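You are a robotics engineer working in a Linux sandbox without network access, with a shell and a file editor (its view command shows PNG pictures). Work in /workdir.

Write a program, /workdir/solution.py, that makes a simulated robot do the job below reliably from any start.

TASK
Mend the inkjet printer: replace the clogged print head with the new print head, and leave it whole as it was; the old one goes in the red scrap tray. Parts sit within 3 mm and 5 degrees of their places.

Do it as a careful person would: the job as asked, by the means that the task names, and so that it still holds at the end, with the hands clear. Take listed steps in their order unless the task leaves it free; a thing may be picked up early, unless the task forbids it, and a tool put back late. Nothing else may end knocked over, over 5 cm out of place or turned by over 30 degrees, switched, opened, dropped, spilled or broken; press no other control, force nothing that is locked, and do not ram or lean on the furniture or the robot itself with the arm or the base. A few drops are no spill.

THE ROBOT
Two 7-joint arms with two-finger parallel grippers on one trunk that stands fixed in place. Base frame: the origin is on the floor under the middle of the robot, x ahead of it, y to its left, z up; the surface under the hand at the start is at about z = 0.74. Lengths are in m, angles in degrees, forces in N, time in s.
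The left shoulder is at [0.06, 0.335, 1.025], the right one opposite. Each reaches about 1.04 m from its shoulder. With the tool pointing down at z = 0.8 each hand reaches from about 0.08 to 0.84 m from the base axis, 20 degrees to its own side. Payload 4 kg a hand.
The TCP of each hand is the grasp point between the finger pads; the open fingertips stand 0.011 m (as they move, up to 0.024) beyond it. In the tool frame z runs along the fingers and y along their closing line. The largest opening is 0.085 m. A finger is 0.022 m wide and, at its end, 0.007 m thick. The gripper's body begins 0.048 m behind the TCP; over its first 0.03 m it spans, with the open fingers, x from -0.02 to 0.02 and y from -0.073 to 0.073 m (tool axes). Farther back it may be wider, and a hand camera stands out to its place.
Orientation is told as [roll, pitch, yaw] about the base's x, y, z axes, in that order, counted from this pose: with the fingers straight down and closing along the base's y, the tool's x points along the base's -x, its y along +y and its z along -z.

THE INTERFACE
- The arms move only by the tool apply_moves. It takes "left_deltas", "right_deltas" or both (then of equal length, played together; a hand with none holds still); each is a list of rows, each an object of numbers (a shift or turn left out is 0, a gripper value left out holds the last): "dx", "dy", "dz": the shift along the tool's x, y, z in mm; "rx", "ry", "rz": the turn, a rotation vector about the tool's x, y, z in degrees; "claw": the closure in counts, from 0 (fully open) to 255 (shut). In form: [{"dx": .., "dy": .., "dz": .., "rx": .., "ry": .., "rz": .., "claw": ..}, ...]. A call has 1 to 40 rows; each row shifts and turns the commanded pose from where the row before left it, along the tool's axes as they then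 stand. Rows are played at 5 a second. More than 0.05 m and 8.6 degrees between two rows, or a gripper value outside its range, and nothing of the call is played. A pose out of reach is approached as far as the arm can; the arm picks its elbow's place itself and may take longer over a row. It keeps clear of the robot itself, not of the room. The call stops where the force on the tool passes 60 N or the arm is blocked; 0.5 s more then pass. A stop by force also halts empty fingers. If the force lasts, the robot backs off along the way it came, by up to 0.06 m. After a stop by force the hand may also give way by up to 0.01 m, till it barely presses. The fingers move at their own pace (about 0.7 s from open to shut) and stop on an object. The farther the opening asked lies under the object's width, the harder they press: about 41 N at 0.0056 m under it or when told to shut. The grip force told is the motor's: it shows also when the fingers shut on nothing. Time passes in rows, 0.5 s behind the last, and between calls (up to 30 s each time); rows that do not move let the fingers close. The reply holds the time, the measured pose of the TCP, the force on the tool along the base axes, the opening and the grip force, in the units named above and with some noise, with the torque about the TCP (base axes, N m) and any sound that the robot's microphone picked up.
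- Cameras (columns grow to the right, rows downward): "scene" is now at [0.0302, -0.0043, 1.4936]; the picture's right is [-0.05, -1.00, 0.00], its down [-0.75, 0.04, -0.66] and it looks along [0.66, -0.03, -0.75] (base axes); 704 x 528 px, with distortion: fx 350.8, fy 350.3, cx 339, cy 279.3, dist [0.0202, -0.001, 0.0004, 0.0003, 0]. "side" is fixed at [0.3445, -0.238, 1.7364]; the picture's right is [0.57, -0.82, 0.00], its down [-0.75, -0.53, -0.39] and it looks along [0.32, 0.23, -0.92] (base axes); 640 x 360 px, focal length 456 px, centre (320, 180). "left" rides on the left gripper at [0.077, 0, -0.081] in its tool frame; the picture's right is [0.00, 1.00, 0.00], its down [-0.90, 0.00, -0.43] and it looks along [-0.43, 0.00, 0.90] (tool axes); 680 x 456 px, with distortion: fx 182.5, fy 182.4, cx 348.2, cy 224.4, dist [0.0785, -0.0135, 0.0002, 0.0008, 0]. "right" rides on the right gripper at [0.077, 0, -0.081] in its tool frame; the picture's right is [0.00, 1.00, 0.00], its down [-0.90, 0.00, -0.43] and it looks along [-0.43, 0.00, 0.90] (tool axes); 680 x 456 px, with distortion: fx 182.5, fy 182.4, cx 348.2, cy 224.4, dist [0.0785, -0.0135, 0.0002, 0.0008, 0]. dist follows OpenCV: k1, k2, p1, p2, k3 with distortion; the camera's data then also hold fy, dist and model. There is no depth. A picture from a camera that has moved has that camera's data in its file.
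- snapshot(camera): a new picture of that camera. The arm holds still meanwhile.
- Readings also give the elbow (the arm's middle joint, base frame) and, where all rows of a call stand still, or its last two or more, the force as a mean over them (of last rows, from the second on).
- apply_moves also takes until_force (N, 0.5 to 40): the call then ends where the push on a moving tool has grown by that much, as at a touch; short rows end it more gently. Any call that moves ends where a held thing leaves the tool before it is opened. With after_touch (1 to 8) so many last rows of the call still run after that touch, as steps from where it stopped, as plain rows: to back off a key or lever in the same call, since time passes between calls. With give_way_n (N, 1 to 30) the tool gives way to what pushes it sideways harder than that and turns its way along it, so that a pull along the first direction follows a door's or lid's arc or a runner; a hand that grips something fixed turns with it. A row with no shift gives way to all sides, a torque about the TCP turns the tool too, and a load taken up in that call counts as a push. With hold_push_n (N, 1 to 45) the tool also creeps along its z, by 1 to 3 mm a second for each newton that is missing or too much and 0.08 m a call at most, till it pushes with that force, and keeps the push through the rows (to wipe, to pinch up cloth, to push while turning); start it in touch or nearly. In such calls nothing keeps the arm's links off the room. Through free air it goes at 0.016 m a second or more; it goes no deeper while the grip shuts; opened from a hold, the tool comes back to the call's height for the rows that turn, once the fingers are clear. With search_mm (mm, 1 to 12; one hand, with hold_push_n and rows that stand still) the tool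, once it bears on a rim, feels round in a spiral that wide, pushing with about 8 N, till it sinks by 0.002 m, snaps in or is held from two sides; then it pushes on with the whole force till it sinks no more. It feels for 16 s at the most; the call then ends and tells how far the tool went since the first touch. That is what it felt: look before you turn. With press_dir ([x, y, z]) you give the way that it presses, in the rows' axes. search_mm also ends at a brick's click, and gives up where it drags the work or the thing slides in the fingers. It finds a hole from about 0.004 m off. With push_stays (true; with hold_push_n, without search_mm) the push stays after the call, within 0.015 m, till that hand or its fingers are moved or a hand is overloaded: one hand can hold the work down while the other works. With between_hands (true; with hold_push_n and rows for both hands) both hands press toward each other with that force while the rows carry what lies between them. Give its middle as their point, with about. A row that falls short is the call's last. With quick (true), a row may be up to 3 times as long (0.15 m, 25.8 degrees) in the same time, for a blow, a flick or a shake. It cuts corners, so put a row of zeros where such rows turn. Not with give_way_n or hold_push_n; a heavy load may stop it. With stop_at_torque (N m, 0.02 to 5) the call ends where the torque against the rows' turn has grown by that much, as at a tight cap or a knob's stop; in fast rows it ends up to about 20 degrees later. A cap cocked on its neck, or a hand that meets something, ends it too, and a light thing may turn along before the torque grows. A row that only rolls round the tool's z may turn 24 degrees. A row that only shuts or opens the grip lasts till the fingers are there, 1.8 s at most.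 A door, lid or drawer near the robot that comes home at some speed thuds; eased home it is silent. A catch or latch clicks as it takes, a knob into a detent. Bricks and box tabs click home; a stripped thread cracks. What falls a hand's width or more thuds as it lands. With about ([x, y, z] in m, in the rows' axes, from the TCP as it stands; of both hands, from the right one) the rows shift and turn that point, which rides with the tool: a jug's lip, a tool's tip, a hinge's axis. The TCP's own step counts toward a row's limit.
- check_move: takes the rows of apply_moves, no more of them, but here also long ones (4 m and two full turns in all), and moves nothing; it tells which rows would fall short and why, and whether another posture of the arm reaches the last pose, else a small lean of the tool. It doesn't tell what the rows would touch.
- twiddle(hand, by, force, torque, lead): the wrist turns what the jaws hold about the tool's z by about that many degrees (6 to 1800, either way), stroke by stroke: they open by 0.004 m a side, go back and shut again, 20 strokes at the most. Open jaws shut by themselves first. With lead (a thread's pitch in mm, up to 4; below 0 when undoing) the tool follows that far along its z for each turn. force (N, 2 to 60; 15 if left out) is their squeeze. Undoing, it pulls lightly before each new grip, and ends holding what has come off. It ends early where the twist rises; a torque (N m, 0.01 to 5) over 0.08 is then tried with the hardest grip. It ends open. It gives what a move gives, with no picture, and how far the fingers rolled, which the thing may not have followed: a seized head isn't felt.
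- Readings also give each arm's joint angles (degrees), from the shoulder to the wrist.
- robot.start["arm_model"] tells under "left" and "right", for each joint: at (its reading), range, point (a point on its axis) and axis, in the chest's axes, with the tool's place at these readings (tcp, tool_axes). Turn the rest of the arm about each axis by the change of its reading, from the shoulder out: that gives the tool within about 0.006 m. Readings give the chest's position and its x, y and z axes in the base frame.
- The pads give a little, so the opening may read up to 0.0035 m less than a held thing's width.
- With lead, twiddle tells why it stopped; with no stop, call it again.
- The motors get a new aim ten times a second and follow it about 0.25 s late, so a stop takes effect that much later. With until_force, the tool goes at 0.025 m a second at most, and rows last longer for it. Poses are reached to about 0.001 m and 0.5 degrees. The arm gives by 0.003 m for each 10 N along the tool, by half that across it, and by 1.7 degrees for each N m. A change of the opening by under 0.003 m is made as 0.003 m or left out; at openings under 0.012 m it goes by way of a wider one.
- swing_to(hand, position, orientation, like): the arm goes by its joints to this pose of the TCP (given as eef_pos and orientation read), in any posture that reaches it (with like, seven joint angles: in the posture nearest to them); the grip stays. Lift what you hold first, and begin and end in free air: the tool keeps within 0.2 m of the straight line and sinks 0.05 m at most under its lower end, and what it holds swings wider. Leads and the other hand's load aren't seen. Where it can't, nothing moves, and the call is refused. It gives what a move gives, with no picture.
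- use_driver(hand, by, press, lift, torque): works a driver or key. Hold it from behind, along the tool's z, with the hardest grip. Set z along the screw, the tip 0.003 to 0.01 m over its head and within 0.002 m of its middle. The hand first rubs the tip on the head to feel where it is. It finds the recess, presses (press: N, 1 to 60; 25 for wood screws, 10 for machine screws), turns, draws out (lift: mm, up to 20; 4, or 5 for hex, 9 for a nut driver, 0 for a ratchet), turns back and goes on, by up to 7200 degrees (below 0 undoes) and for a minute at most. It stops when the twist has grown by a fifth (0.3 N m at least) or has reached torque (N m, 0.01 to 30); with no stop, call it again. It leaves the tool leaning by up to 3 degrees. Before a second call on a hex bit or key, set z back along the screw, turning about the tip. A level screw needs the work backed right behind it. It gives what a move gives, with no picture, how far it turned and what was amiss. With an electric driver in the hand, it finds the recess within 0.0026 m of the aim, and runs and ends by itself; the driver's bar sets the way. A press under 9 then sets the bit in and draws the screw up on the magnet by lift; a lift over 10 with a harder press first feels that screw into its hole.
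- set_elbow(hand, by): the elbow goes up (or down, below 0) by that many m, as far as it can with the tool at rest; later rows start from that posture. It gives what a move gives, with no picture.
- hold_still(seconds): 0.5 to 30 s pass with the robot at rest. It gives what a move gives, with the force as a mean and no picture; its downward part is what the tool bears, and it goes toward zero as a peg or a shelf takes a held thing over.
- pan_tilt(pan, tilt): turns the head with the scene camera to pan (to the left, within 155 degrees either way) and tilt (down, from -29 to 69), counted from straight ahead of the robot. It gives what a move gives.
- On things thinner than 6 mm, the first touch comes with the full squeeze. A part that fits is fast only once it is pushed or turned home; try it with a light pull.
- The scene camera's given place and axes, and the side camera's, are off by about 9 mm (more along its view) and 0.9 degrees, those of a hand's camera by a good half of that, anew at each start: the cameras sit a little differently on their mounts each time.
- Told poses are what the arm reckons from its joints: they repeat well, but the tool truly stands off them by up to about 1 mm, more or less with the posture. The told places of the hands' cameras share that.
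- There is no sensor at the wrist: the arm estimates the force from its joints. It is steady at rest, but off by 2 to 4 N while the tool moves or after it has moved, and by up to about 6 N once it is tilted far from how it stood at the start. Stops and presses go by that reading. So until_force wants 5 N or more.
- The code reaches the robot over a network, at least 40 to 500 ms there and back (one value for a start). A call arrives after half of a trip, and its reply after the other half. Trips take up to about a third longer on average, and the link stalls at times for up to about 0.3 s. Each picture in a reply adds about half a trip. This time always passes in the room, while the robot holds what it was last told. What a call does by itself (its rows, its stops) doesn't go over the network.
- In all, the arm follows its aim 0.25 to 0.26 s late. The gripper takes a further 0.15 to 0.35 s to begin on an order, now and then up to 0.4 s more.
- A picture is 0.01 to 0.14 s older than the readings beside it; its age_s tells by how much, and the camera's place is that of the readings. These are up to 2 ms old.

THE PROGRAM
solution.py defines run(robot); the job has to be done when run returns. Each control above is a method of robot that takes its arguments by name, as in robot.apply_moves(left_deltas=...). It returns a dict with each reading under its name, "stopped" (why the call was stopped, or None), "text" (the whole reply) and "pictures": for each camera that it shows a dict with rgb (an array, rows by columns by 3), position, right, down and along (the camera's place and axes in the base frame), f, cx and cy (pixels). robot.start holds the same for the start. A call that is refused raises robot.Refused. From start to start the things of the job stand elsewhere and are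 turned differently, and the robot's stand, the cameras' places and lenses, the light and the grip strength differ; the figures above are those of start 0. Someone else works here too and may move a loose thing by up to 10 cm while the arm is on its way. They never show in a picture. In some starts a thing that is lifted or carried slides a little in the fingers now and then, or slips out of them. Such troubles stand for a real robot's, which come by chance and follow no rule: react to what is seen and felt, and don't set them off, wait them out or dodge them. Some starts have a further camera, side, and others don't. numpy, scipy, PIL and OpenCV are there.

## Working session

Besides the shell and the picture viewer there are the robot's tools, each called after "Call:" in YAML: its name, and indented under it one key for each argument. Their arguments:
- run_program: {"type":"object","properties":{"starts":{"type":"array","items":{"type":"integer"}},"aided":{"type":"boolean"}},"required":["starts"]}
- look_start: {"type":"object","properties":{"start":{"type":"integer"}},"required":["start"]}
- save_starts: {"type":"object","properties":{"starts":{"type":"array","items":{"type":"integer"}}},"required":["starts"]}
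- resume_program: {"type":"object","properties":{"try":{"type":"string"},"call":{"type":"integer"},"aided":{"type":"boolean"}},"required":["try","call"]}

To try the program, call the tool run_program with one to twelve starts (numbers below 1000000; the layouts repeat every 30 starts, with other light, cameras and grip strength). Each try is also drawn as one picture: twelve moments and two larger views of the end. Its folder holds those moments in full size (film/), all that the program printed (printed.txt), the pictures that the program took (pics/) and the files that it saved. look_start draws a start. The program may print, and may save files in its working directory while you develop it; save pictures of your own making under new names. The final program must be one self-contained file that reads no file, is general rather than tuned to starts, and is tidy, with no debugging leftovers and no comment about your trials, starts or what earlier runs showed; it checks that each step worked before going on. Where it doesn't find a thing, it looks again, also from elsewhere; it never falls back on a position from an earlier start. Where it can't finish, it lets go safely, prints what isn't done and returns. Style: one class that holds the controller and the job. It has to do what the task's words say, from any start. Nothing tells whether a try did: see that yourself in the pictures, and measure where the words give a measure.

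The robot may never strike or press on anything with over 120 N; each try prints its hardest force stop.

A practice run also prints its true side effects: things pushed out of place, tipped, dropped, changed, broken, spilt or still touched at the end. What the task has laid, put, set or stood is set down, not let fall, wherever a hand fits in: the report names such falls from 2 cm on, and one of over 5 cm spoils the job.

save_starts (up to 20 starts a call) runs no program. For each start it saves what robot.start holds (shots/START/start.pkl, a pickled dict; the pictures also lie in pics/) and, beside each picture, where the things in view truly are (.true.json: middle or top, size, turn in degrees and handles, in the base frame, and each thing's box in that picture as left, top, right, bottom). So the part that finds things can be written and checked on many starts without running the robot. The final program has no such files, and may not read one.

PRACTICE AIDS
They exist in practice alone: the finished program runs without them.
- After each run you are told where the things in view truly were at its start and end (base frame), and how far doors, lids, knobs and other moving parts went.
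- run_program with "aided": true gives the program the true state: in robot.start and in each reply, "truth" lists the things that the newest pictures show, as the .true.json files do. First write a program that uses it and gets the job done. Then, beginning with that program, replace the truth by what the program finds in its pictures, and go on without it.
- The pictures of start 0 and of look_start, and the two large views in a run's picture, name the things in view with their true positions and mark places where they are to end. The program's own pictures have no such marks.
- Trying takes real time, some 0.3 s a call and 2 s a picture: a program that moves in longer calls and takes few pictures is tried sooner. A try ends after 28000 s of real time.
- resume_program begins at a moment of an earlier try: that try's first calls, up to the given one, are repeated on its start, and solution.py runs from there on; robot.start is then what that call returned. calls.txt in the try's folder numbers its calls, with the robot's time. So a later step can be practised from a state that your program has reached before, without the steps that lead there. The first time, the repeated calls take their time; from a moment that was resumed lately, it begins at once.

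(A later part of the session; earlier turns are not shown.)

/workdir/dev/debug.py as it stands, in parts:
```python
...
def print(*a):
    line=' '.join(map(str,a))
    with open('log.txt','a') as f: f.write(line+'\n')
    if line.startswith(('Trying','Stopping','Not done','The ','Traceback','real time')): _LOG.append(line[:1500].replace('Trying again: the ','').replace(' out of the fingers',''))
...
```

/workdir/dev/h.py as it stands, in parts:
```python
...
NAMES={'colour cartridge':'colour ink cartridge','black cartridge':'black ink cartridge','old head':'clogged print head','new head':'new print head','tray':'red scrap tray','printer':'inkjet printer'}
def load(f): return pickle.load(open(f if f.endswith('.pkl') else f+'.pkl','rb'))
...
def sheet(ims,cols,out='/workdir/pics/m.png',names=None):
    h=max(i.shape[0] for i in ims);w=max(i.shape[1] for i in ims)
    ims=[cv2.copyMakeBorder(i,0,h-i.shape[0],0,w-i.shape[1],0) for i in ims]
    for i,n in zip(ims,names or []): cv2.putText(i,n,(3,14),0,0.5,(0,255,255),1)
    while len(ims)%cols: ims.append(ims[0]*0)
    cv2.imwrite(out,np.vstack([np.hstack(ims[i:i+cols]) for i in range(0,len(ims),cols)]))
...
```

```bash
cd /workdir; cat > dev/pv.py <<'E'
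"""pv.py cols scale run/tag ... : sheet of the recorded pictures"""
from h import *
cols,sc=int(sys.argv[1]),float(sys.argv[2]); ims=[];names=[]
for a in sys.argv[3:]:
    for f in sorted(glob.glob(f'/workdir/runs/{a}*.pkl')):
        ims.append(cv2.resize(load(f)['rgb'][...,::-1].copy(),None,fx=sc,fy=sc,interpolation=cv2.INTER_CUBIC if sc>1 else cv2.INTER_AREA)); names.append(f[14:-4])
sheet(ims,cols,names=names)
E
python3 dev/pv.py 2 1 015_start2/01[789] 015_start17/08[01] 015_start17/058; grep -v '^      #' runs/015_start17/log.txt | sed -n '/look 04[5-9]/,/look 058/p' | cut -c1-200
```

```text
    look 045_right
  confirm black cartridge
    sighting e 0.90 c 0.51 o 0.43 m 2.27 SURE p[392.6, -319.9, 765.7] yaw 75.0 tilt 0.2
    twin merit 1.41
  confirmed black cartridge: p[392.6, -319.9, 765.7] yaw 75.0 tilt 0.2 ERR [-0.4, 1.1, -0.3] dyaw -0.0 (true tilt 0)
    look 046_right
  grip known black cartridge: p[392.6, -319.9, 765.7] yaw 75.0 tilt 0.2 ERR [-0.4, 0.1, -0.3] dyaw -0.0 (true tilt 0)
  grip seen  black cartridge: p[392.5, -319.5, 764.9] yaw 75.0 tilt 0.6 ERR [-0.5, 0.5, -1.1] dyaw 0.0 (true tilt 0) | vs ref 0.9 mm 0.3 deg
PUT black cartridge printer
Trying again: the black cartridge TESTDROP.
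HUNT ('black cartridge', array([ 0.5767694 , -0.24391351,  0.8948933 ]))
    look 047_right
    look 048_right
    look 049_right
    sighting e 0.49 c 0.84 o 0.30 m 1.93 unsure p[529.7, -130.8, 800.1] yaw -2.8 tilt 90.0
    twin merit 1.86
    sighting e 0.23 c 0.82 o 0.09 m 1.22 unsure p[713.8, -155.5, 884.8] yaw -87.9 tilt 60.4
    twin merit 0.93
    look 050_scene
    sighting e 0.55 c 0.86 o 0.92 m 3.25 SURE p[905.5, -94.6, 750.2] yaw -91.0 tilt 90.0
    twin merit 3.22
    look 051_right
    look 052_right
    look 053_right
    sighting e 0.29 c 0.78 o 0.64 m 2.36 unsure p[886.7, -101.3, 750.9] yaw -87.5 tilt 90.0
    twin merit 2.37
    sighting e 0.32 c 0.77 o 0.68 m 2.46 SURE p[883.4, -98.8, 771.5] yaw 83.2 tilt 26.1
    twin merit 2.44
  found black cartridge: p[883.4, -98.8, 771.5] yaw 83.2 tilt 26.1 ERR [354.4, 32.2, -31.5] dyaw 174.2 (true tilt 90) 97 s
PICK black cartridge printer right seating False w 53 gape 0.02 p[871.6, -96.0, 789.4] yaw 175.9 tilt 34.6 0.3 s
    look 054_right
  confirm black cartridge
    sighting e 0.45 c 0.69 o 0.71 m 2.55 SURE p[882.1, -96.9, 771.1] yaw 91.3 tilt 26.5
  confirmed black cartridge: p[882.1, -96.9, 771.1] yaw 91.3 tilt 26.5 ERR [353.1, 34.1, -31.9] dyaw -177.7 (true tilt 90)
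Trying again: the fingers missed the black cartridge.
HUNT ('black cartridge', array([ 0.88211915, -0.09691907,  0.77114497]))
    look 055_right
    look 056_right
    look 057_right
    sighting e 0.36 c 0.73 o 0.66 m 2.41 SURE p[909.0, -98.9, 750.2] yaw -0.1 tilt 90.0
    twin merit 2.42
    sighting e 0.41 c 0.79 o 0.78 m 2.76 SURE p[896.3, -99.5, 764.2] yaw -84.0 tilt 96.0
    twin merit 2.78
  found black cartridge: p[895.6, -98.7, 764.9] yaw 94.1 tilt 95.3 ERR [366.6, 32.3, -38.1] dyaw -174.9 (true tilt 90) 33 s
PICK black cartridge printer right seating False w 53 gape 0.02 p[882.9, -99.3, 782.4] yaw -176.3 tilt 35.3 0.3 s
    look 058_right
```

View /workdir/pics/m.png

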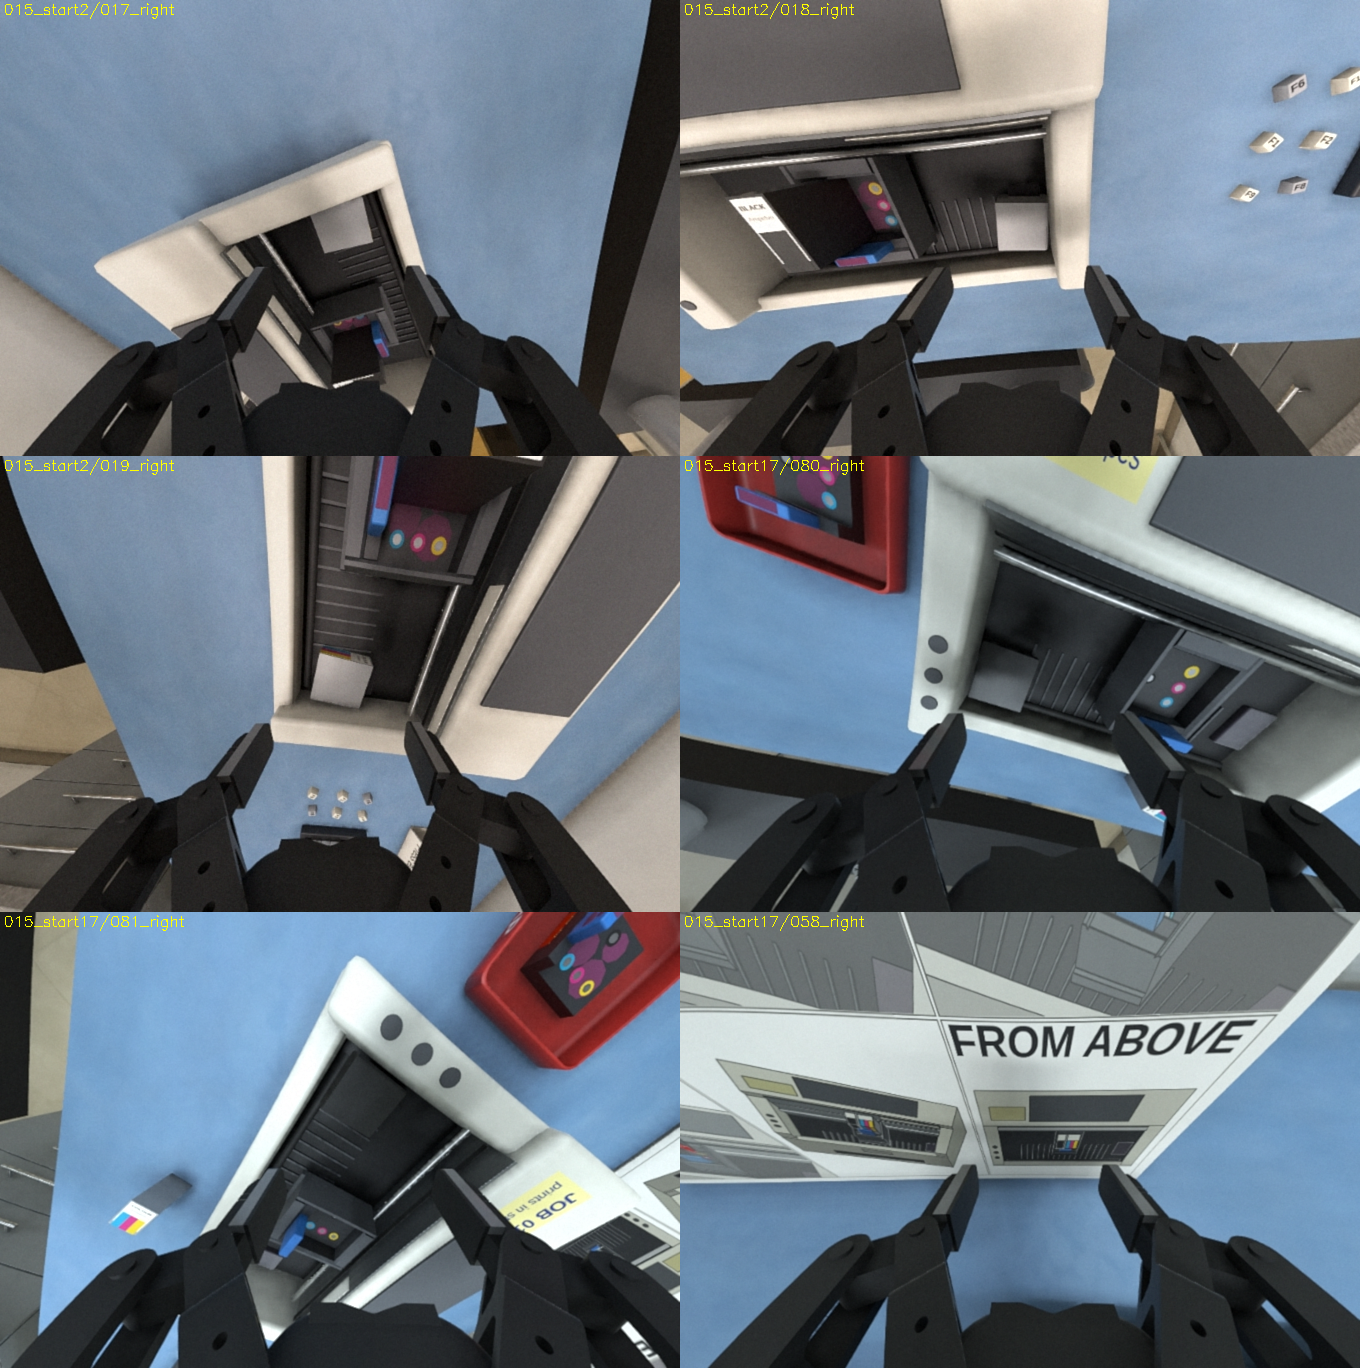

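```bash
cd /workdir; grep -v '^      #' runs/015_start16/log.txt | sed -n '/PICK old head/,/PICK new head/p' | cut -c1-200; cat runs/015_start16/printed.txt; echo; grep -n -B6 -A4 'force' runs/015_start21/log.txt | grep -v until_force | cut -c1-260 | head -40
```

```text
PICK old head tray right seating True w 8 gape 0.018 p[528.0, -192.4, 866.7] yaw 89.5 tilt 0.1 0.2 s
    look 025_right
  confirm old head
    fit share 0.86 mount p[0.0, 0.0, 0.0] r[0.0, 0.0, 0.0]
  confirmed old head: p[555.8, -193.1, 835.0] yaw -0.5 tilt 0.1 ERR [0.8, -0.1, -0.0] dyaw -0.5 (true tilt 0)
    look 026_right
  grip known old head: p[555.8, -193.1, 835.0] yaw -0.5 tilt 0.1 ERR [0.8, -0.1, -0.0] dyaw -0.5 (true tilt 0)
  grip seen  old head: p[555.8, -192.6, 833.6] yaw -0.4 tilt 0.8 ERR [0.8, 0.4, -1.4] dyaw -0.4 (true tilt 0) | vs ref 1.5 mm 0.8 deg
PUT old head tray
Trying again: the old head TESTDROP.
HUNT ('old head', array([ 0.51794328, -0.18000796,  0.87264771]))
    look 027_right
    look 028_right
    look 029_right
    sighting e 0.51 c 0.77 o 0.31 m 1.90 unsure p[557.3, -194.2, 840.2] yaw -1.5 tilt 0.1
    twin merit 0.78
    sighting e 0.64 c 0.73 o 0.28 m 1.94 SURE p[555.8, -189.2, 846.5] yaw -1.8 tilt 15.3
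    twin merit 1.01
  found old head: p[555.8, -192.3, 845.3] yaw -0.7 tilt 0.9 ERR [-0.2, -0.3, -1.7] dyaw -0.7 (true tilt 2) 34 s
PICK old head tray right seating False w 29 gape 0.02 p[523.6, -191.4, 876.2] yaw 179.4 tilt 15.0 0.5 s
    look 030_right
  confirm old head
    sighting e 0.83 c 0.80 o 0.37 m 2.38 SURE p[556.9, -192.1, 845.4] yaw -0.9 tilt 0.9
    twin merit 1.15
  confirmed old head: p[556.9, -192.1, 845.4] yaw -0.9 tilt 0.9 ERR [0.9, -0.1, -1.6] dyaw -0.9 (true tilt 2)
    look 031_right
  grip known old head: p[556.9, -192.1, 845.4] yaw -0.9 tilt 0.9 ERR [0.9, -0.1, -1.6] dyaw -0.9 (true tilt 2)
  grip seen  old head: p[556.6, -192.3, 846.0] yaw -0.9 tilt 1.0 ERR [0.6, -0.3, -1.0] dyaw -0.9 (true tilt 2) | vs ref 0.7 mm 0.4 deg
PUT old head tray
    look 032_right
  grip known old head: p[623.0, 162.0, 778.3] yaw 29.7 tilt 0.3 ERR [2.0, 1.0, 0.3] dyaw -0.3 (true tilt 4)
  grip seen  old head: p[622.8, 161.8, 777.7] yaw 29.6 tilt 3.2 ERR [1.8, 0.8, -0.3] dyaw -0.4 (true tilt 4) | vs ref 1.2 mm 2.6 deg
  confirm tray
    sighting e 0.93 c 0.85 o 0.72 m 3.22 SURE p[621.6, 155.8, 739.6] yaw -0.3 tilt 0.0
    twin merit 3.28
  confirmed tray: p[621.6, 155.8, 739.6] yaw -0.3 tilt 0.0 ERR [1.6, 0.8, -0.4] dyaw -0.3 (true tilt 0)
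    look 033_right
  confirm old head
    sighting e 0.85 c 0.84 o 0.79 m 3.25 SURE p[620.6, 155.7, 768.7] yaw 29.5 tilt 0.1
    twin merit 1.24
  confirmed old head: p[620.6, 155.7, 768.7] yaw 29.5 tilt 0.1 ERR [1.6, 0.7, -0.3] dyaw -0.5 (true tilt 0)
  confirm tray
    sighting e 0.93 c 0.90 o 0.92 m 3.68 SURE p[621.7, 155.7, 739.6] yaw -0.3 tilt 0.0
    twin merit 3.71
  confirmed tray: p[621.7, 155.7, 739.6] yaw -0.3 tilt 0.0 ERR [1.7, 0.7, -0.4] dyaw -0.3 (true tilt 0)
PICK new head printer left seating False w 8 gape 0.02 p[764.1, 116.7, 795.4] yaw -162.0 tilt 15.0 1.1 s
black cartridge TESTDROP. | old head TESTDROP. | new head TESTDROP. | black cartridge TESTDROP. | black cartridge slipped. | colour cartridge TESTDROP. | The new head and both cartridges are seated, and the old head lies in the tray. | real time 1305 s, cpu 302 s

29-    fit share 0.75 mount p[-1.5, -1.0, 2.8] r[0.3, -0.0, 0.4]
30-  survey ['p[569.5, 209.6, 739.9] yaw -0.4 tilt 0.0', 'p[734.6, 184.6, 764.5] yaw 56.1 tilt 0.1']
31-SLIDE to p[540.6, -148.5, 740.0] yaw -0.5 tilt 0.0
32-      #29 apply l 24 t 90.1 [0.3184, 0.5191, 1.021] [0.2, 0.2, -144.8] F [-0.1, 0.6, 0.7] w 0.0853 j [-16, 3, 22, 108, -2, 68, 3]   
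33-      #30 apply r 1 t 91.5 [0.3196, -0.5199, 1.0212] [0.0, -0.1, 145.1] F [0.9, 0.1, -1.0] w 0.0452 j [-50, 4, -15, 107, 1, 69, 0]   
34-      #32 apply r 18 t 96.3 [0.5228, -0.1831, 0.8887] [0.0, 0.2, 89.6] F [0.4, 0.7, -0.4] w 0.0452 j [5, 34, -19, 92, 13, 56, -119]   
36-      #34 apply r 1 t 101.2 [0.5244, -0.1837, 0.8303] [-0.3, -0.2, 89.7] F [6.7, 0.9, 0.4] w 0.0201 j [6, 39, -17, 96, 14, 47, -120]   
37-      #35 apply r 16 t 105.2 [0.4512, -0.2355, 0.8312] [-0.6, -0.9, 89.4] F [12.2, 10.9, 1.7] w 0.0201 j [0, 31, -18, 113, 14, 38, -117]   
38-      #36 apply r 3 t 106.5 [0.4466, -0.2413, 0.8313] [-0.5, -0.8, 89.8] F [10.6, 13.3, 1.0] w 0.0201 j [-1, 31, -18, 114, 14, 37, -116]   
39-      #37 apply r 3 t 107.9 [0.4465, -0.2415, 0.8313] [-0.2, -0.4, 89.7] F [6.7, -1.3, 1.1] w 0.0201 j [0, 31, -18, 113, 14, 38, -117]   
--
53-      #52 apply r 32 t 142.6 [0.5428, -0.1541, 0.9448] [-0.1, 0.1, 88.8] F [0.0, -0.1, 1.7] w 0.0707 j [9, 34, -19, 81, 12, 67, -120]   
54-    look 012_right
55-  confirm colour cartridge
56-    fit share 0.87 mount p[0.0, 0.0, 0.0] r[0.0, 0.0, 0.0]
57-  confirmed colour cartridge: p[542.8, -153.9, 850.0] yaw -0.6 tilt 0.0 ERR [-1.2, 0.1, 0.0] dyaw -0.6 (true tilt 0)
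58-      #54 apply r 3 t 144.8 [0.5428, -0.1543, 0.9436] [-0.1, 0.1, 89.3] F [0.2, -0.1, 2.1] w 0.0707 j [8, 34, -19, 81, 12, 67, -120]   
60-      #56 apply r 3 t 149.3 [0.5429, -0.1531, 0.884] [-0.1, 0.1, 89.4] F [0.2, -0.7, 1.0] w 0.0707 j [8, 38, -19, 86, 14, 58, -122]   
61-      #57 apply r 3 t 150.7 [0.5431, -0.1544, 0.8832] [-0.1, -0.4, 89.3] F [-0.6, -0.8, 1.6] w 0.0707 j [8, 38, -19, 86, 14, 58, -121]   
62-      #58 apply r 1 t 153.1 [0.5434, -0.1544, 0.8835] [-0.1, -0.4, 89.4] F [-0.4, -0.3, 1.6] w 0.053 j [8, 38, -19, 86, 14, 58, -121]   
63-    look 013_right
64-  grip known colour cartridge: p[542.8, -153.9, 850.0] yaw -0.6 tilt 0.0 ERR [-1.2, 0.1, 0.0] dyaw -0.6 (true tilt 0)
65-  grip seen  colour cartridge: p[542.6, -154.2, 849.9] yaw -0.6 tilt 0.5 ERR [-1.4, -0.2, -0.1] dyaw -0.6 (true tilt 0) | vs ref 0.4 mm 0.5 deg
66-      #60 apply l 1 t 156.8 [0.319, 0.5195, 1.0206] [0.2, 0.2, -144.8] F [-0.4, -1.1, -0.2] w 0.0 j [-16, 3, 22, 108, -2, 68, 3]   
67-      #62 apply l 32 t 164.4 [0.3947, -0.0087, 0.9509] [-37.9, -0.3, 34.3] F [0.6, -1.6, 1.4] w 0.0 j [16, 14, -27, 127, -43, 4, 148]   
68-      #63 apply l 12 t 167.5 [0.4395, -0.0698, 0.8572] [-37.9, -0.3, 34.3] F [0.7, -2.7, -0.6] w 0.0 j [20, 36, -31, 120, -38, -13, 146]   
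71-      #66 apply l 6 t 172.5 [0.4396, -0.0696, 0.846] [-38.6, -0.3, 34.2] F [-3.8, 3.2, 18.3] w 0.0 j [18, 39, -33, 121, -34, -16, 144]   
72-      #67 apply r 3 t 173.9 [0.5433, -0.1544, 0.8835] [-0.2, -0.4, 89.4] F [2.1, 0.0, -4.0] w 0.053 j [8, 38, -19, 86, 14, 58, -121]   
73-      #68 apply r 3 t 175.2 [0.5434, -0.1544, 0.8835] [-0.1, -0.4, 89.4] F [-0.5, 0.3, -13.6] w 0.053 j [8, 38, -19, 86, 14, 58, -121]   
74-      #69 apply r 3 t 176.6 [0.5434, -0.1544, 0.8835] [-0.1, -0.4, 89.4] F [-1.1, 0.4, -19.0] w 0.053 j [8, 38, -19, 86, 14, 58, -121]   
--
110-      #99 apply r 1 t 268.6 [0.3733, -0.187, 0.8661] [0.1, 0.0, -50.0] F [-1.4, -0.1, 0.9] w 0.0711 j [-25, 61, -92, 119, 63, 78, 38]   
111-      #101 apply r 32 t 276.2 [0.5431, -0.1261, 0.9438] [0.2, -0.2, 89.6] F [-0.8, 0.7, 0.5] w 0.0711 j [1, 40, -41, 78, 26, 72, -133]   
112-    look 020_right
113-  confirm black cartridge
114-    fit share 0.85 mount p[0.0, 0.0, 0.0] r[0.0, 0.0, 0.0]
115-  confirmed black cartridge: p[543.3, -126.7, 850.1] yaw -0.7 tilt 0.0 ERR [-0.7, -0.7, 0.1] dyaw -0.7 (true tilt 0)
117-      #104 apply r 3 t 281.4 [0.5431, -0.1265, 0.8836] [0.0, 0.2, 89.3] F [0.0, -0.2, 0.4] w 0.0711 j [2, 44, -38, 83, 29, 63, -136]   
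118-      #105 apply r 1 t 283.5 [0.5439, -0.1264, 0.8843] [-0.2, 0.2, 89.3] F [2.8, 0.2, 2.1] w 0.053 j [2, 44, -38, 83, 29, 63, -136]   
119-    look 021_right
```

```bash
cd /workdir; grep -n '^      #' runs/015_start21/log.txt | grep -iv "until_force" | grep -i "passed\|block\|60" | awk -F'j \\[' '{if (length($2)>45) print}' | cut -c1-300 | head; cat runs/015_start21/printed.txt; for s in 3 13 20; do echo == $s; grep -m2 CHECK runs/015_start$s/log.txt | cut -c1-500; done
```

```text
colour cartridge TESTDROP. | black cartridge TESTDROP. | The new head and both cartridges are seated, and the old head lies in the tray. | real time 908 s, cpu 145 s
== 3
      CHECK left hand would fall short: row 28, 29 (row 28: the arm would meet the other arm; short by 0.006 m and 7.0 degrees; no clear posture reaches the last pose from here; it does with the tool turned by [-10.0, 3.0, -11.0] degrees about the base axes)
      CHECK left hand would fall short: row 25, 26, 27, 28, 29 (row 25: the arm would meet the other arm; short by 0.005 m and 7.0 degrees; no clear posture reaches the last pose from here; it does with the tool turned by [-11.0, 0.0, -11.0] degrees about the base axes)
== 13
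      CHECK left hand would fall short: row 34 (row 34: the arm would meet the other arm; short by 0.009 m and 2.0 degrees; no clear posture reaches the last pose from here; it does with the tool turned by [-11.0, 0.0, -11.0] degrees about the base axes)
      CHECK left hand would fall short: row 28 (row 28: the arm would meet the other arm; short by 0.006 m and 0.0 degrees; no clear posture reaches the last pose from here; it does with the tool turned by [-7.0, -11.0, -7.0] degrees about the base axes)
== 20
      CHECK left hand would fall short: row 1, 2 (row 1: the arm would meet the other arm; short by 0.029 m and 0.0 degrees; another posture of the arm reaches the last pose)
      CHECK left hand would fall short: row 1, 2 (row 1: the arm would meet the other arm; short by 0.029 m and 0.0 degrees; another posture of the arm reaches the last pose)
```

```bash
cd /workdir; grep -n '^      #' runs/015_start21/log.txt | awk '{ if (match($0,/j \[[^]]*\]/)) { r=substr($0,RSTART+RLENGTH); gsub(/\{.*\}/,"",r); gsub(/ /,"",r); if (length(r)>6) print $0 } }' | cut -c1-300; echo; grep -v '^      #' runs/015_start16/log.txt | sed -n '/PICK new head/,$p' | grep -v 'twin\|look\|sighting\|grip \|confirm [a-z ]*$\|fit share' | cut -c1-170
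```

```text
69:      #64 apply l 6 t 169.2 [0.4393, -0.0695, 0.8461] [-37.9, -0.2, 34.3] F [0.4, -0.8, 1.6] w 0.0 j [19, 38, -32, 121, -36, -15, 145] {'until_force': 6} stopped in row 5 (left hand): the force on the tool changed by as much as was asked; the c 
70:      #65 apply l 4 t 170.5 [0.4395, -0.0696, 0.8461] [-37.9, -0.3, 34.3] F [-0.2, -0.6, 2.1] w 0.0 j [19, 38, -32, 121, -35, -15, 145] {'until_force': 6} stopped in row 3 (left hand): the force on the tool changed by as much as was asked; the c 
126:      #112 apply l 6 t 299.9 [0.4394, -0.0692, 0.8459] [-38.3, -0.3, 34.4] F [0.8, -1.7, 0.6] w 0.0 j [17, 39, -34, 121, -38, -17, 148] {'until_force': 6} stopped in row 5 (left hand): the force on the tool changed by as much as was asked; the c 
127:      #113 apply l 4 t 301.2 [0.4397, -0.0698, 0.846] [-38.3, -0.3, 34.3] F [0.3, -2.5, 0.1] w 0.0 j [18, 39, -34, 121, -38, -17, 147] {'until_force': 6} stopped in row 3 (left hand): the force on the tool changed by as much as was asked; the c 
143:      #128 apply r 6 t 334.1 [0.2966, -0.2014, 0.8011] [-0.2, -1.1, -150.0] F [-1.3, 0.6, 0.8] w 0.053 j [-16, 43, -63, 135, 62, 43, -65] {'until_force': 6} stopped in row 4 (right hand): the force on the tool changed by as much as was asked; the  
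144:      #129 apply r 4 t 335.3 [0.2968, -0.2014, 0.8012] [-0.2, -1.0, -150.1] F [-1.2, -0.2, 0.3] w 0.053 j [-16, 42, -63, 135, 62, 43, -65] {'until_force': 6} stopped in row 2 (right hand): the force on the tool changed by as much as was asked; the  
168:      #145 apply l 6 t 369.7 [0.4405, -0.0716, 0.8483] [-38.6, -0.5, 34.6] F [1.2, -4.4, 5.6] w 0.0068 j [18, 39, -34, 121, -38, -17, 148] {'until_force': 6} stopped in row 5 (left hand): the force on the tool passed its limit at 60 N (the readings 
169:      #146 apply l 4 t 371.0 [0.439, -0.0707, 0.8465] [-38.3, -0.4, 34.5] F [0.1, -1.5, 2.4] w 0.0 j [18, 39, -34, 121, -38, -17, 148] {'until_force': 6} stopped in row 2 (left hand): the force on the tool changed by as much as was asked; the c 
185:      #161 apply r 5 t 402.4 [0.36, -0.0687, 0.7971] [-0.2, -0.2, -179.7] F [-1.1, 0.3, 1.9] w 0.0085 j [7, 46, -52, 113, 51, 47, -88] {'until_force': 6} stopped in row 4 (right hand): the force on the tool changed by as much as was asked; the  
186:      #162 apply r 4 t 403.7 [0.3601, -0.0689, 0.7971] [-0.1, -0.2, -179.7] F [-1.4, -1.1, 0.6] w 0.0085 j [7, 46, -52, 113, 51, 47, -88] {'until_force': 6} stopped in row 2 (right hand): the force on the tool changed by as much as was asked; the  
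221:      #182 apply l 5 t 447.5 [0.5629, 0.1779, 0.8005] [-0.1, -0.1, 164.4] F [-1.6, 0.9, -0.3] w 0.0085 j [7, 46, -17, 88, 16, 48, -14] {'until_force': 6} stopped in row 4 (left hand): the force on the tool changed by as much as was asked; the c 
222:      #183 apply l 4 t 448.8 [0.5628, 0.178, 0.8005] [-0.1, -0.1, 164.4] F [-1.8, 1.1, -0.2] w 0.0085 j [7, 46, -16, 88, 16, 48, -14] {'until_force': 6} stopped in row 2 (left hand): the force on the tool changed by as much as was asked; the c 
256:      #201 apply l 6 t 486.7 [0.3315, -0.0402, 0.7965] [-0.2, 0.1, 90.1] F [-0.9, -0.4, 0.2] w 0.0085 j [33, 44, -32, 102, 33, 44, 8] {'until_force': 6} stopped in row 5 (left hand): the force on the tool changed by as much as was asked; the c 
257:      #202 apply l 3 t 487.9 [0.3315, -0.0407, 0.7965] [-0.2, 0.1, 90.1] F [-1.0, -0.2, -0.3] w 0.0085 j [33, 44, -32, 102, 32, 44, 8] {'until_force': 6} stopped in row 2 (left hand): the force on the tool changed by as much as was asked; the c 
288:      #220 apply r 11 t 527.0 [0.5111, -0.1423, 0.8677] [0.0, -0.2, -90.6] F [0.7, -0.7, 1.2] w 0.0085 j [-14, 58, -74, 91, 58, 76, 21] {'until_force': 7} stopped in row 10 (right hand): the force on the tool changed by as much as was asked; the 
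289:      #221 apply r 4 t 528.3 [0.5112, -0.142, 0.8677] [0.0, -0.3, -90.8] F [1.0, -2.5, 1.8] w 0.0085 j [-14, 58, -74, 91, 58, 76, 21] {'until_force': 7} stopped in row 3 (right hand): the force on the tool changed by as much as was asked; the  
354:      #267 apply l 6 t 632.5 [0.2793, -0.1989, 0.7965] [-0.1, -30.0, 0.0] F [0.7, -1.2, 1.6] w 0.0207 j [58, 60, -47, 87, 77, 74, 48] {'until_force': 6} stopped in row 5 (left hand): the force on the tool changed by as much as was asked; the c 
355:      #268 apply l 3 t 633.7 [0.2791, -0.1988, 0.7965] [-0.1, -30.0, 0.0] F [0.5, -1.1, 1.5] w 0.0207 j [58, 60, -47, 87, 77, 74, 48] {'until_force': 6} stopped in row 2 (left hand): the force on the tool changed by as much as was asked; the c 
390:      #289 apply r 13 t 682.3 [0.5439, -0.1275, 0.8842] [-0.2, 0.0, 89.1] F [-1.6, -3.0, 2.4] w 0.053 j [11, 39, -19, 84, 14, 59, -125] {'until_force': 7} stopped in row 12 (right hand): the force on the tool changed by as much as was asked; the 
391:      #290 apply r 4 t 683.6 [0.5438, -0.1274, 0.8842] [-0.3, 0.0, 89.1] F [-1.5, -3.9, 2.6] w 0.053 j [12, 39, -19, 84, 14, 59, -124] {'until_force': 7} stopped in row 3 (right hand): the force on the tool changed by as much as was asked; the  
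428:      #313 apply r 16 t 726.9 [0.5431, -0.1537, 0.8852] [-0.1, 0.1, 89.3] F [0.1, -0.2, 0.3] w 0.0537 j [10, 38, -17, 86, 12, 58, -121] {'until_force': 7} stopped in row 15 (right hand): the force on the tool changed by as much as was asked; the 
429:      #314 apply r 4 t 728.2 [0.5433, -0.1536, 0.8852] [-0.1, 0.1, 89.3] F [-0.3, -0.5, 0.7] w 0.0537 j [10, 38, -17, 86, 12, 58, -121] {'until_force': 7} stopped in row 3 (right hand): the force on the tool changed by as much as was asked; the  

PICK new head printer left seating False w 8 gape 0.02 p[764.1, 116.7, 795.4] yaw -162.0 tilt 15.0 1.1 s
  confirmed new head: p[754.9, 140.6, 764.0] yaw 109.2 tilt 0.1 ERR [-0.1, 1.6, -1.0] dyaw 0.2 (true tilt 0)
PUT new head printer
  confirmed new head: p[375.0, -94.2, 764.9] yaw -0.6 tilt 0.0 ERR [1.0, -0.2, -0.1] dyaw -0.6 (true tilt 0)
PICK new head printer right seating True w 8 gape 0.02 p[347.1, -93.9, 796.7] yaw -90.6 tilt 0.0 0.8 s
  confirmed new head: p[374.9, -93.4, 764.4] yaw -0.9 tilt 0.1 ERR [0.9, 0.6, -0.6] dyaw -0.9 (true tilt 0)
PUT new head printer
Trying again: the new head TESTDROP.
HUNT ('new head', array([ 0.52873764, -0.18973832,  0.87404496]))
  found new head: p[485.3, -186.6, 856.7] yaw 2.2 tilt 19.0 ERR [1.3, 0.4, -1.3] dyaw -0.8 (true tilt 19) 38 s
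PICK new head printer right seating True w 8 gape 0.02 p[448.7, -188.1, 877.6] yaw -87.8 tilt 19.0 0.7 s
  confirmed new head: p[485.4, -186.8, 857.1] yaw 2.2 tilt 18.8 ERR [1.4, 0.2, -0.9] dyaw -0.8 (true tilt 19)
PUT new head printer
  confirmed printer: p[555.7, -192.8, 740.1] yaw -0.6 tilt 0.1 ERR [0.7, 0.2, 0.1] dyaw -0.6 (true tilt 0)
  confirmed new head: p[555.5, -192.9, 835.1] yaw -0.7 tilt 0.1 ERR [0.5, 0.1, 0.1] dyaw 0.3 (true tilt 0)
PICK black cartridge printer right seating True w 53 gape 0.02 p[374.0, -249.9, 799.1] yaw -149.8 tilt 0.1 0.7 s
  confirmed black cartridge: p[373.8, -250.1, 765.6] yaw -59.9 tilt 0.1 ERR [0.8, -0.1, -0.4] dyaw -0.9 (true tilt 0)
PUT black cartridge printer
Trying again: the black cartridge TESTDROP.
HUNT ('black cartridge', array([ 0.47716358, -0.19348727,  0.89447114]))
  found black cartridge: p[422.4, -187.6, 765.6] yaw -9.0 tilt 89.9 ERR [0.4, 0.4, -1.4] dyaw -0.0 (true tilt 90) 207 s
PICK black cartridge printer left seating False w 20 gape 0.02 p[396.8, -183.5, 791.3] yaw 171.0 tilt 44.9 0.4 s
  confirmed black cartridge: p[423.0, -187.5, 766.0] yaw -8.8 tilt 90.0 ERR [1.0, 0.5, -1.0] dyaw 0.2 (true tilt 90)
PUT black cartridge printer
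  confirmed black cartridge: p[375.1, -249.8, 766.0] yaw -179.9 tilt 0.0 ERR [1.1, 0.2, -0.0] dyaw 0.1 (true tilt 0)
PICK black cartridge printer right seating True w 53 gape 0.02 p[375.1, -249.8, 799.5] yaw 90.1 tilt 0.0 0.3 s
  confirmed black cartridge: p[374.4, -249.5, 765.7] yaw 179.7 tilt 0.1 ERR [0.4, 0.5, -0.3] dyaw -0.3 (true tilt 0)
PUT black cartridge printer
Trying again: the black cartridge slipped out of the fingers.
HUNT ('black cartridge', array([ 0.38546397, -0.22886757,  0.80813423]))
  found black cartridge: p[380.8, -237.3, 765.1] yaw -152.0 tilt 0.0 ERR [0.8, 0.7, -0.9] dyaw 0.0 (true tilt 0) 29 s
PICK black cartridge printer right seating True w 53 gape 0.02 p[380.8, -237.3, 798.6] yaw 118.0 tilt 0.0 0.4 s
  confirmed black cartridge: p[381.3, -237.2, 765.2] yaw -152.1 tilt 0.1 ERR [1.3, 0.8, -0.8] dyaw -0.1 (true tilt 0)
PUT black cartridge printer
  confirmed printer: p[555.9, -192.5, 739.7] yaw -0.7 tilt 0.1 ERR [0.9, 0.5, -0.3] dyaw -0.7 (true tilt 0)
  confirmed black cartridge: p[561.1, -176.4, 849.7] yaw -0.7 tilt 0.1 ERR [1.1, 0.6, -0.3] dyaw 0.3 (true tilt 0)
PICK colour cartridge printer right seating True w 53 gape 0.02 p[374.2, -341.2, 798.3] yaw 179.8 tilt 0.1 0.3 s
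  confirmed colour cartridge: p[374.3, -341.1, 764.6] yaw 89.5 tilt 0.1 ERR [0.3, -0.1, -1.4] dyaw -0.5 (true tilt 0)
PUT colour cartridge printer
Trying again: the colour cartridge TESTDROP.
HUNT ('colour cartridge', array([ 0.56081466, -0.20324111,  0.91135087]))
  found colour cartridge: p[530.2, -283.7, 802.7] yaw 2.2 tilt 89.9 ERR [0.2, 0.3, -0.3] dyaw 91.2 (true tilt 90) 62 s
PICK colour cartridge printer right seating False w 53 gape 0.02 p[530.7, -296.6, 824.6] yaw 92.2 tilt 29.9 0.3 s
  confirmed colour cartridge: p[530.0, -286.3, 803.1] yaw 2.2 tilt 89.9 ERR [-0.0, -2.3, 0.1] dyaw 91.2 (true tilt 90)
PUT colour cartridge printer
  confirmed colour cartridge: p[374.1, -341.2, 765.6] yaw 149.8 tilt 0.1 ERR [1.1, 1.8, -0.4] dyaw -0.2 (true tilt 0)
PICK colour cartridge printer right seating True w 53 gape 0.02 p[374.0, -341.2, 799.1] yaw -120.2 tilt 0.1 0.4 s
  confirmed colour cartridge: p[373.5, -342.9, 765.1] yaw 149.6 tilt 0.1 ERR [0.5, 0.1, -0.9] dyaw -0.4 (true tilt 0)
PUT colour cartridge printer
  confirmed printer: p[556.3, -192.7, 739.6] yaw -0.5 tilt 0.1 ERR [1.3, 0.3, -0.4] dyaw -0.5 (true tilt 0)
  confirmed colour cartridge: p[561.0, -204.0, 849.8] yaw -0.5 tilt 0.1 ERR [1.0, 0.0, -0.2] dyaw -0.5 (true tilt 0)
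SLIDE to p[667.0, -139.4, 740.1] yaw -0.3 tilt 0.0
  measured printer: p[665.9, -145.7, 739.8] yaw -2.9 tilt 0.1 ERR [0.9, 0.1, -0.2] dyaw 0.1 (true tilt 0) mount p[-0.2, -5.1, 6.4] r[0.3, 0.2, 0.2]
The new head and both cartridges are seated, and the old head lies in the tray.
real time 1305 s, cpu 302 s
```

View /workdir/runs/015_start16/film.png

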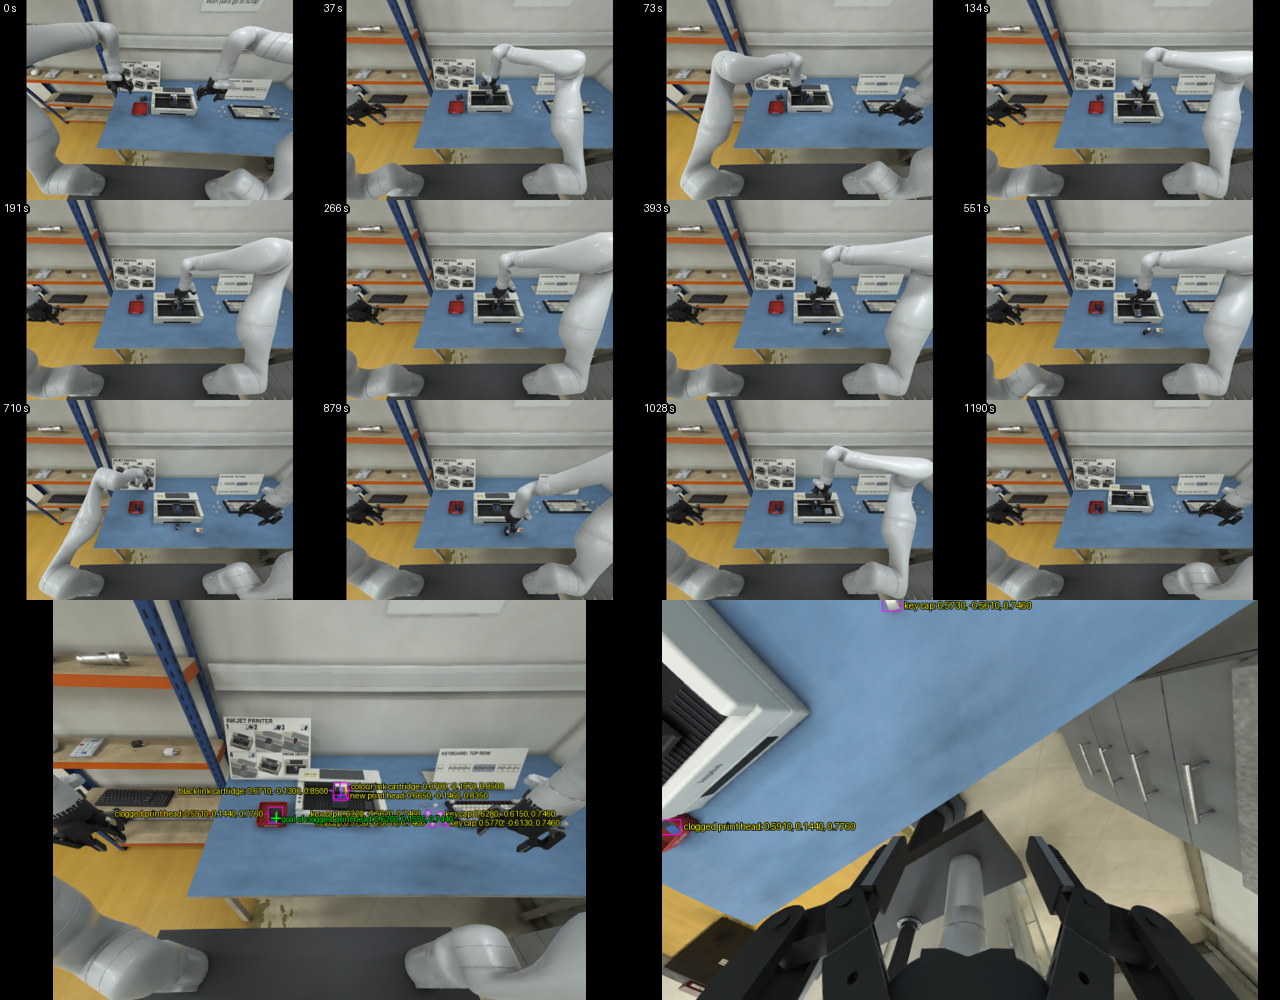

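```bash
cd /workdir; cat > dev/t21.py <<'E'
from h import *
last=None
for f in sorted(glob.glob(f'/workdir/runs/{sys.argv[1]}/*.pkl')):
    p=load(f)
    for o in p['truth'] or []:
        if o['name']==NAMES[sys.argv[2]]:
            s=(o['centre'],o['yaw'],o['tilt'])
            if s!=last: print(f[-14:],s)
            last=s
E
python3 dev/t21.py 015_start16 'old head'; sed -n 160,175p runs/015_start21/log.txt | cut -c1-250; grep -n '^14[3-7]' runs/015_start21/calls.txt | cut -c1-400
```

```text
/001_scene.pkl ([0.666, -0.14, 0.835], -90.0, 0)
/009_right.pkl ([0.555, -0.193, 0.835], -90.0, 0)
/027_right.pkl ([0.556, -0.192, 0.847], -90.0, 2)
/032_right.pkl ([0.621, 0.161, 0.778], -60.0, 4)
/033_right.pkl ([0.619, 0.155, 0.769], -60.0, 0)
6/036_left.pkl ([0.591, 0.144, 0.776], -105.0, 90)
      #138 apply r 3 t 352.9 [0.51, -0.1428, 0.8668] [0.0, -0.2, 89.7] F [-0.7, 0.4, 0.7] w 0.0258 j [0, 40, -37, 92, 28, 56, -136]   
      #139 apply r 1 t 354.8 [0.5105, -0.1431, 0.8671] [-0.2, -0.2, 89.7] F [1.0, 0.3, 1.3] w 0.0085 j [0, 40, -37, 92, 28, 56, -136]   
    look 025_right
  grip known old head: p[538.3, -143.1, 835.0] yaw -0.6 tilt 0.1 ERR [-0.7, -0.1, 0.0] dyaw -0.6 (true tilt 0)
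  grip seen  old head: p[538.1, -142.4, 833.6] yaw -0.6 tilt 1.0 ERR [-0.9, 0.6, -1.4] dyaw -0.6 (true tilt 0) | vs ref 1.5 mm 1.0 deg
      #141 apply l 1 t 357.4 [0.3188, 0.5193, 1.0223] [-0.2, 0.0, -144.7] F [-0.1, -0.8, 0.3] w 0.0 j [-17, 3, 21, 108, -1, 69, 3]   
      #143 apply l 32 t 365.0 [0.3982, -0.0089, 0.9524] [-38.0, -0.1, 34.5] F [0.7, -3.1, 0.6] w 0.0 j [16, 14, -27, 127, -43, 5, 147]   
      #144 apply l 12 t 368.1 [0.4392, -0.0703, 0.8578] [-38.2, -0.4, 34.6] F [0.7, -1.9, -0.1] w 0.0 j [18, 37, -33, 121, -40, -15, 149]   
      #145 apply l 6 t 369.7 [0.4405, -0.0716, 0.8483] [-38.6, -0.5, 34.6] F [1.2, -4.4, 5.6] w 0.0068 j [18, 39, -34, 121, -38, -17, 148] {'until_force': 6} stopped in row 5 (left hand): the force on the tool passed its limit at 60 N (the readings 
      #146 apply l 4 t 371.0 [0.439, -0.0707, 0.8465] [-38.3, -0.4, 34.5] F [0.1, -1.5, 2.4] w 0.0 j [18, 39, -34, 121, -38, -17, 148] {'until_force': 6} stopped in row 2 (left hand): the force on the tool changed by as much as was asked; the c 
      #147 apply l 6 t 373.0 [0.4383, -0.0699, 0.8452] [-38.4, -0.3, 34.5] F [-4.2, 4.7, 17.8] w 0.0003 j [17, 39, -34, 121, -37, -17, 147]   
      #148 apply r 3 t 374.3 [0.5104, -0.1431, 0.8671] [-0.2, -0.2, 89.8] F [1.6, 0.4, -4.2] w 0.0085 j [0, 40, -36, 93, 28, 56, -136]   
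      #149 apply r 3 t 375.7 [0.5107, -0.1431, 0.8674] [0.1, -0.2, 89.8] F [2.1, 1.4, -11.1] w 0.0085 j [0, 40, -37, 92, 27, 56, -136]   
      #150 apply r 3 t 377.1 [0.5113, -0.143, 0.868] [0.4, -0.3, 89.8] F [3.3, 1.9, -14.5] w 0.0085 j [0, 41, -37, 92, 27, 57, -135]   
      #151 apply r 3 t 378.5 [0.5115, -0.1432, 0.8707] [0.5, -0.3, 89.9] F [2.8, 1.1, -15.9] w 0.0085 j [0, 40, -37, 91, 27, 58, -135]   
      #152 apply r 3 t 379.9 [0.5115, -0.1427, 0.8826] [0.0, -0.2, 89.8] F [-3.5, -0.7, 1.8] w 0.0085 j [0, 39, -37, 91, 26, 59, -135]   pop
143:143 365.0 s apply_moves
144:144 368.1 s apply_moves
145:145 369.7 s apply_moves
146:146 371.0 s apply_moves
147:147 373.0 s apply_moves
```

```bash
cd /workdir; sed -n '/look 033/,/look 037/p' runs/015_start16/log.txt | cut -c1-230; python3 dev/pv.py 2 1 015_start16/03[3-6]
```

```text
    look 033_right
  confirm old head
    sighting e 0.85 c 0.84 o 0.79 m 3.25 SURE p[620.6, 155.7, 768.7] yaw 29.5 tilt 0.1
    twin merit 1.24
  confirmed old head: p[620.6, 155.7, 768.7] yaw 29.5 tilt 0.1 ERR [1.6, 0.7, -0.3] dyaw -0.5 (true tilt 0)
  confirm tray
    sighting e 0.93 c 0.90 o 0.92 m 3.68 SURE p[621.7, 155.7, 739.6] yaw -0.3 tilt 0.0
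    twin merit 3.71
  confirmed tray: p[621.7, 155.7, 739.6] yaw -0.3 tilt 0.0 ERR [1.7, 0.7, -0.4] dyaw -0.3 (true tilt 0)
PICK new head printer left seating False w 8 gape 0.02 p[764.1, 116.7, 795.4] yaw -162.0 tilt 15.0 1.1 s
      #204 apply r 28 t 466.1 [0.321, -0.5195, 1.0222] [-0.1, 0.0, 145.2] F [-1.7, 1.3, 0.2] w 0.0456 j [-71, 6, -38, 106, 4, 69, -3]   
      #205 apply l 1 t 467.6 [0.3186, 0.5194, 1.0225] [-0.1, 0.1, -145.1] F [0.0, 0.9, 0.4] w 0.0281 j [-17, 3, 20, 108, -1, 69, 3]   
      #207 apply l 25 t 473.7 [0.7497, 0.1121, 0.8533] [0.1, 14.9, -161.9] F [-1.4, 0.0, -2.0] w 0.0281 j [24, 58, 8, 48, 3, 62, -40]   
    look 034_left
  confirm new head
    sighting e 0.84 c 0.77 o 0.73 m 3.07 SURE p[754.9, 140.6, 764.0] yaw 109.2 tilt 0.1
    twin merit 0.97
  confirmed new head: p[754.9, 140.6, 764.0] yaw 109.2 tilt 0.1 ERR [-0.1, 1.6, -1.0] dyaw 0.2 (true tilt 0)
      #209 apply l 3 t 476.4 [0.7459, 0.1082, 0.8535] [0.1, 14.9, -160.9] F [-0.4, -0.3, -0.4] w 0.0281 j [25, 58, 8, 49, 3, 62, -42]   
      #210 apply l 3 t 477.8 [0.7449, 0.108, 0.8524] [0.1, 14.9, -160.9] F [0.3, 0.3, 0.1] w 0.0281 j [25, 58, 8, 49, 3, 61, -42]   
      #211 apply l 12 t 480.9 [0.7585, 0.1128, 0.7976] [0.2, 15.3, -160.4] F [-0.9, 0.4, 0.0] w 0.0281 j [24, 63, 8, 49, 3, 56, -42] {'until_force': 7}  
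      #212 apply l 3 t 482.2 [0.7606, 0.1122, 0.796] [0.0, 14.8, -160.9] F [-1.4, 0.4, -0.9] w 0.0281 j [24, 64, 8, 47, 3, 57, -41]   
      #213 apply l 3 t 483.5 [0.7596, 0.1128, 0.7945] [0.2, 15.3, -160.9] F [-0.2, 0.3, -1.6] w 0.0281 j [24, 64, 8, 49, 3, 56, -42]   
      #214 apply l 1 t 485.0 [0.7595, 0.1127, 0.7946] [0.2, 15.3, -160.9] F [-0.6, 0.0, -0.7] w 0.0084 j [24, 64, 8, 49, 3, 56, -42]   
    look 035_left
  grip known new head: p[754.9, 140.6, 764.0] yaw 109.2 tilt 0.1 ERR [0.9, 0.6, -1.0] dyaw 0.2 (true tilt 0)
  grip seen  new head: p[754.8, 140.4, 764.8] yaw 109.2 tilt 0.3 ERR [0.8, 0.4, -0.2] dyaw 0.2 (true tilt 0) | vs ref 0.8 mm 0.2 deg
PUT new head printer
      #217 apply l 40 t 496.1 [0.3514, -0.0857, 0.8115] [0.0, 15.3, 90.4] F [1.5, 6.8, 8.3] w 0.0088 j [28, 42, -32, 105, 24, 28, 18]   
      #218 apply l 3 t 497.4 [0.3512, -0.0859, 0.8115] [-0.1, 15.3, 90.4] F [1.4, 7.2, 10.0] w 0.0088 j [28, 42, -32, 105, 24, 27, 18]   
    look 036_left
  grip known new head: p[379.2, -90.5, 781.0] yaw 0.6 tilt 0.2 ERR [-0.8, 3.5, 11.0] dyaw -0.4 (true tilt 9)
  grip seen  new head: p[379.5, -94.8, 774.7] yaw 0.6 tilt 4.9 ERR [-0.5, -0.8, 4.7] dyaw -0.4 (true tilt 9) | vs ref 8.4 mm 5.1 deg
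      #220 apply l 3 t 500.0 [0.3477, -0.0817, 0.8081] [0.2, 20.9, 89.7] F [1.7, -1.2, 3.5] w 0.0088 j [23, 42, -34, 110, 25, 19, 21]   
      #221 apply l 5 t 501.1 [0.3468, -0.0818, 0.8085] [0.2, 20.6, 89.5] F [-0.4, 1.3, 0.1] w 0.0084 j [23, 42, -34, 110, 25, 19, 21] {'until_force': 6} stopped in row 2 (left hand): the force on the tool changed by as much as was
      #222 apply l 5 t 502.4 [0.347, -0.0809, 0.8077] [0.0, 20.7, 89.5] F [-0.5, 0.7, 1.0] w 0.0084 j [23, 42, -34, 110, 25, 19, 21] {'until_force': 6} stopped in row 3 (left hand): the force on the tool changed by as much as was 
      #223 apply l 1 t 503.7 [0.3469, -0.0814, 0.8077] [0.1, 20.3, 89.5] F [-0.1, 1.4, -0.3] w 0.0232 j [24, 42, -34, 110, 25, 19, 21]   
      #224 apply l 7 t 505.8 [0.3467, -0.06, 0.8637] [0.1, 20.3, 89.5] F [0.7, -0.3, -0.4] w 0.0232 j [16, 36, -42, 110, 21, 27, 25]   
    look 037_left
```

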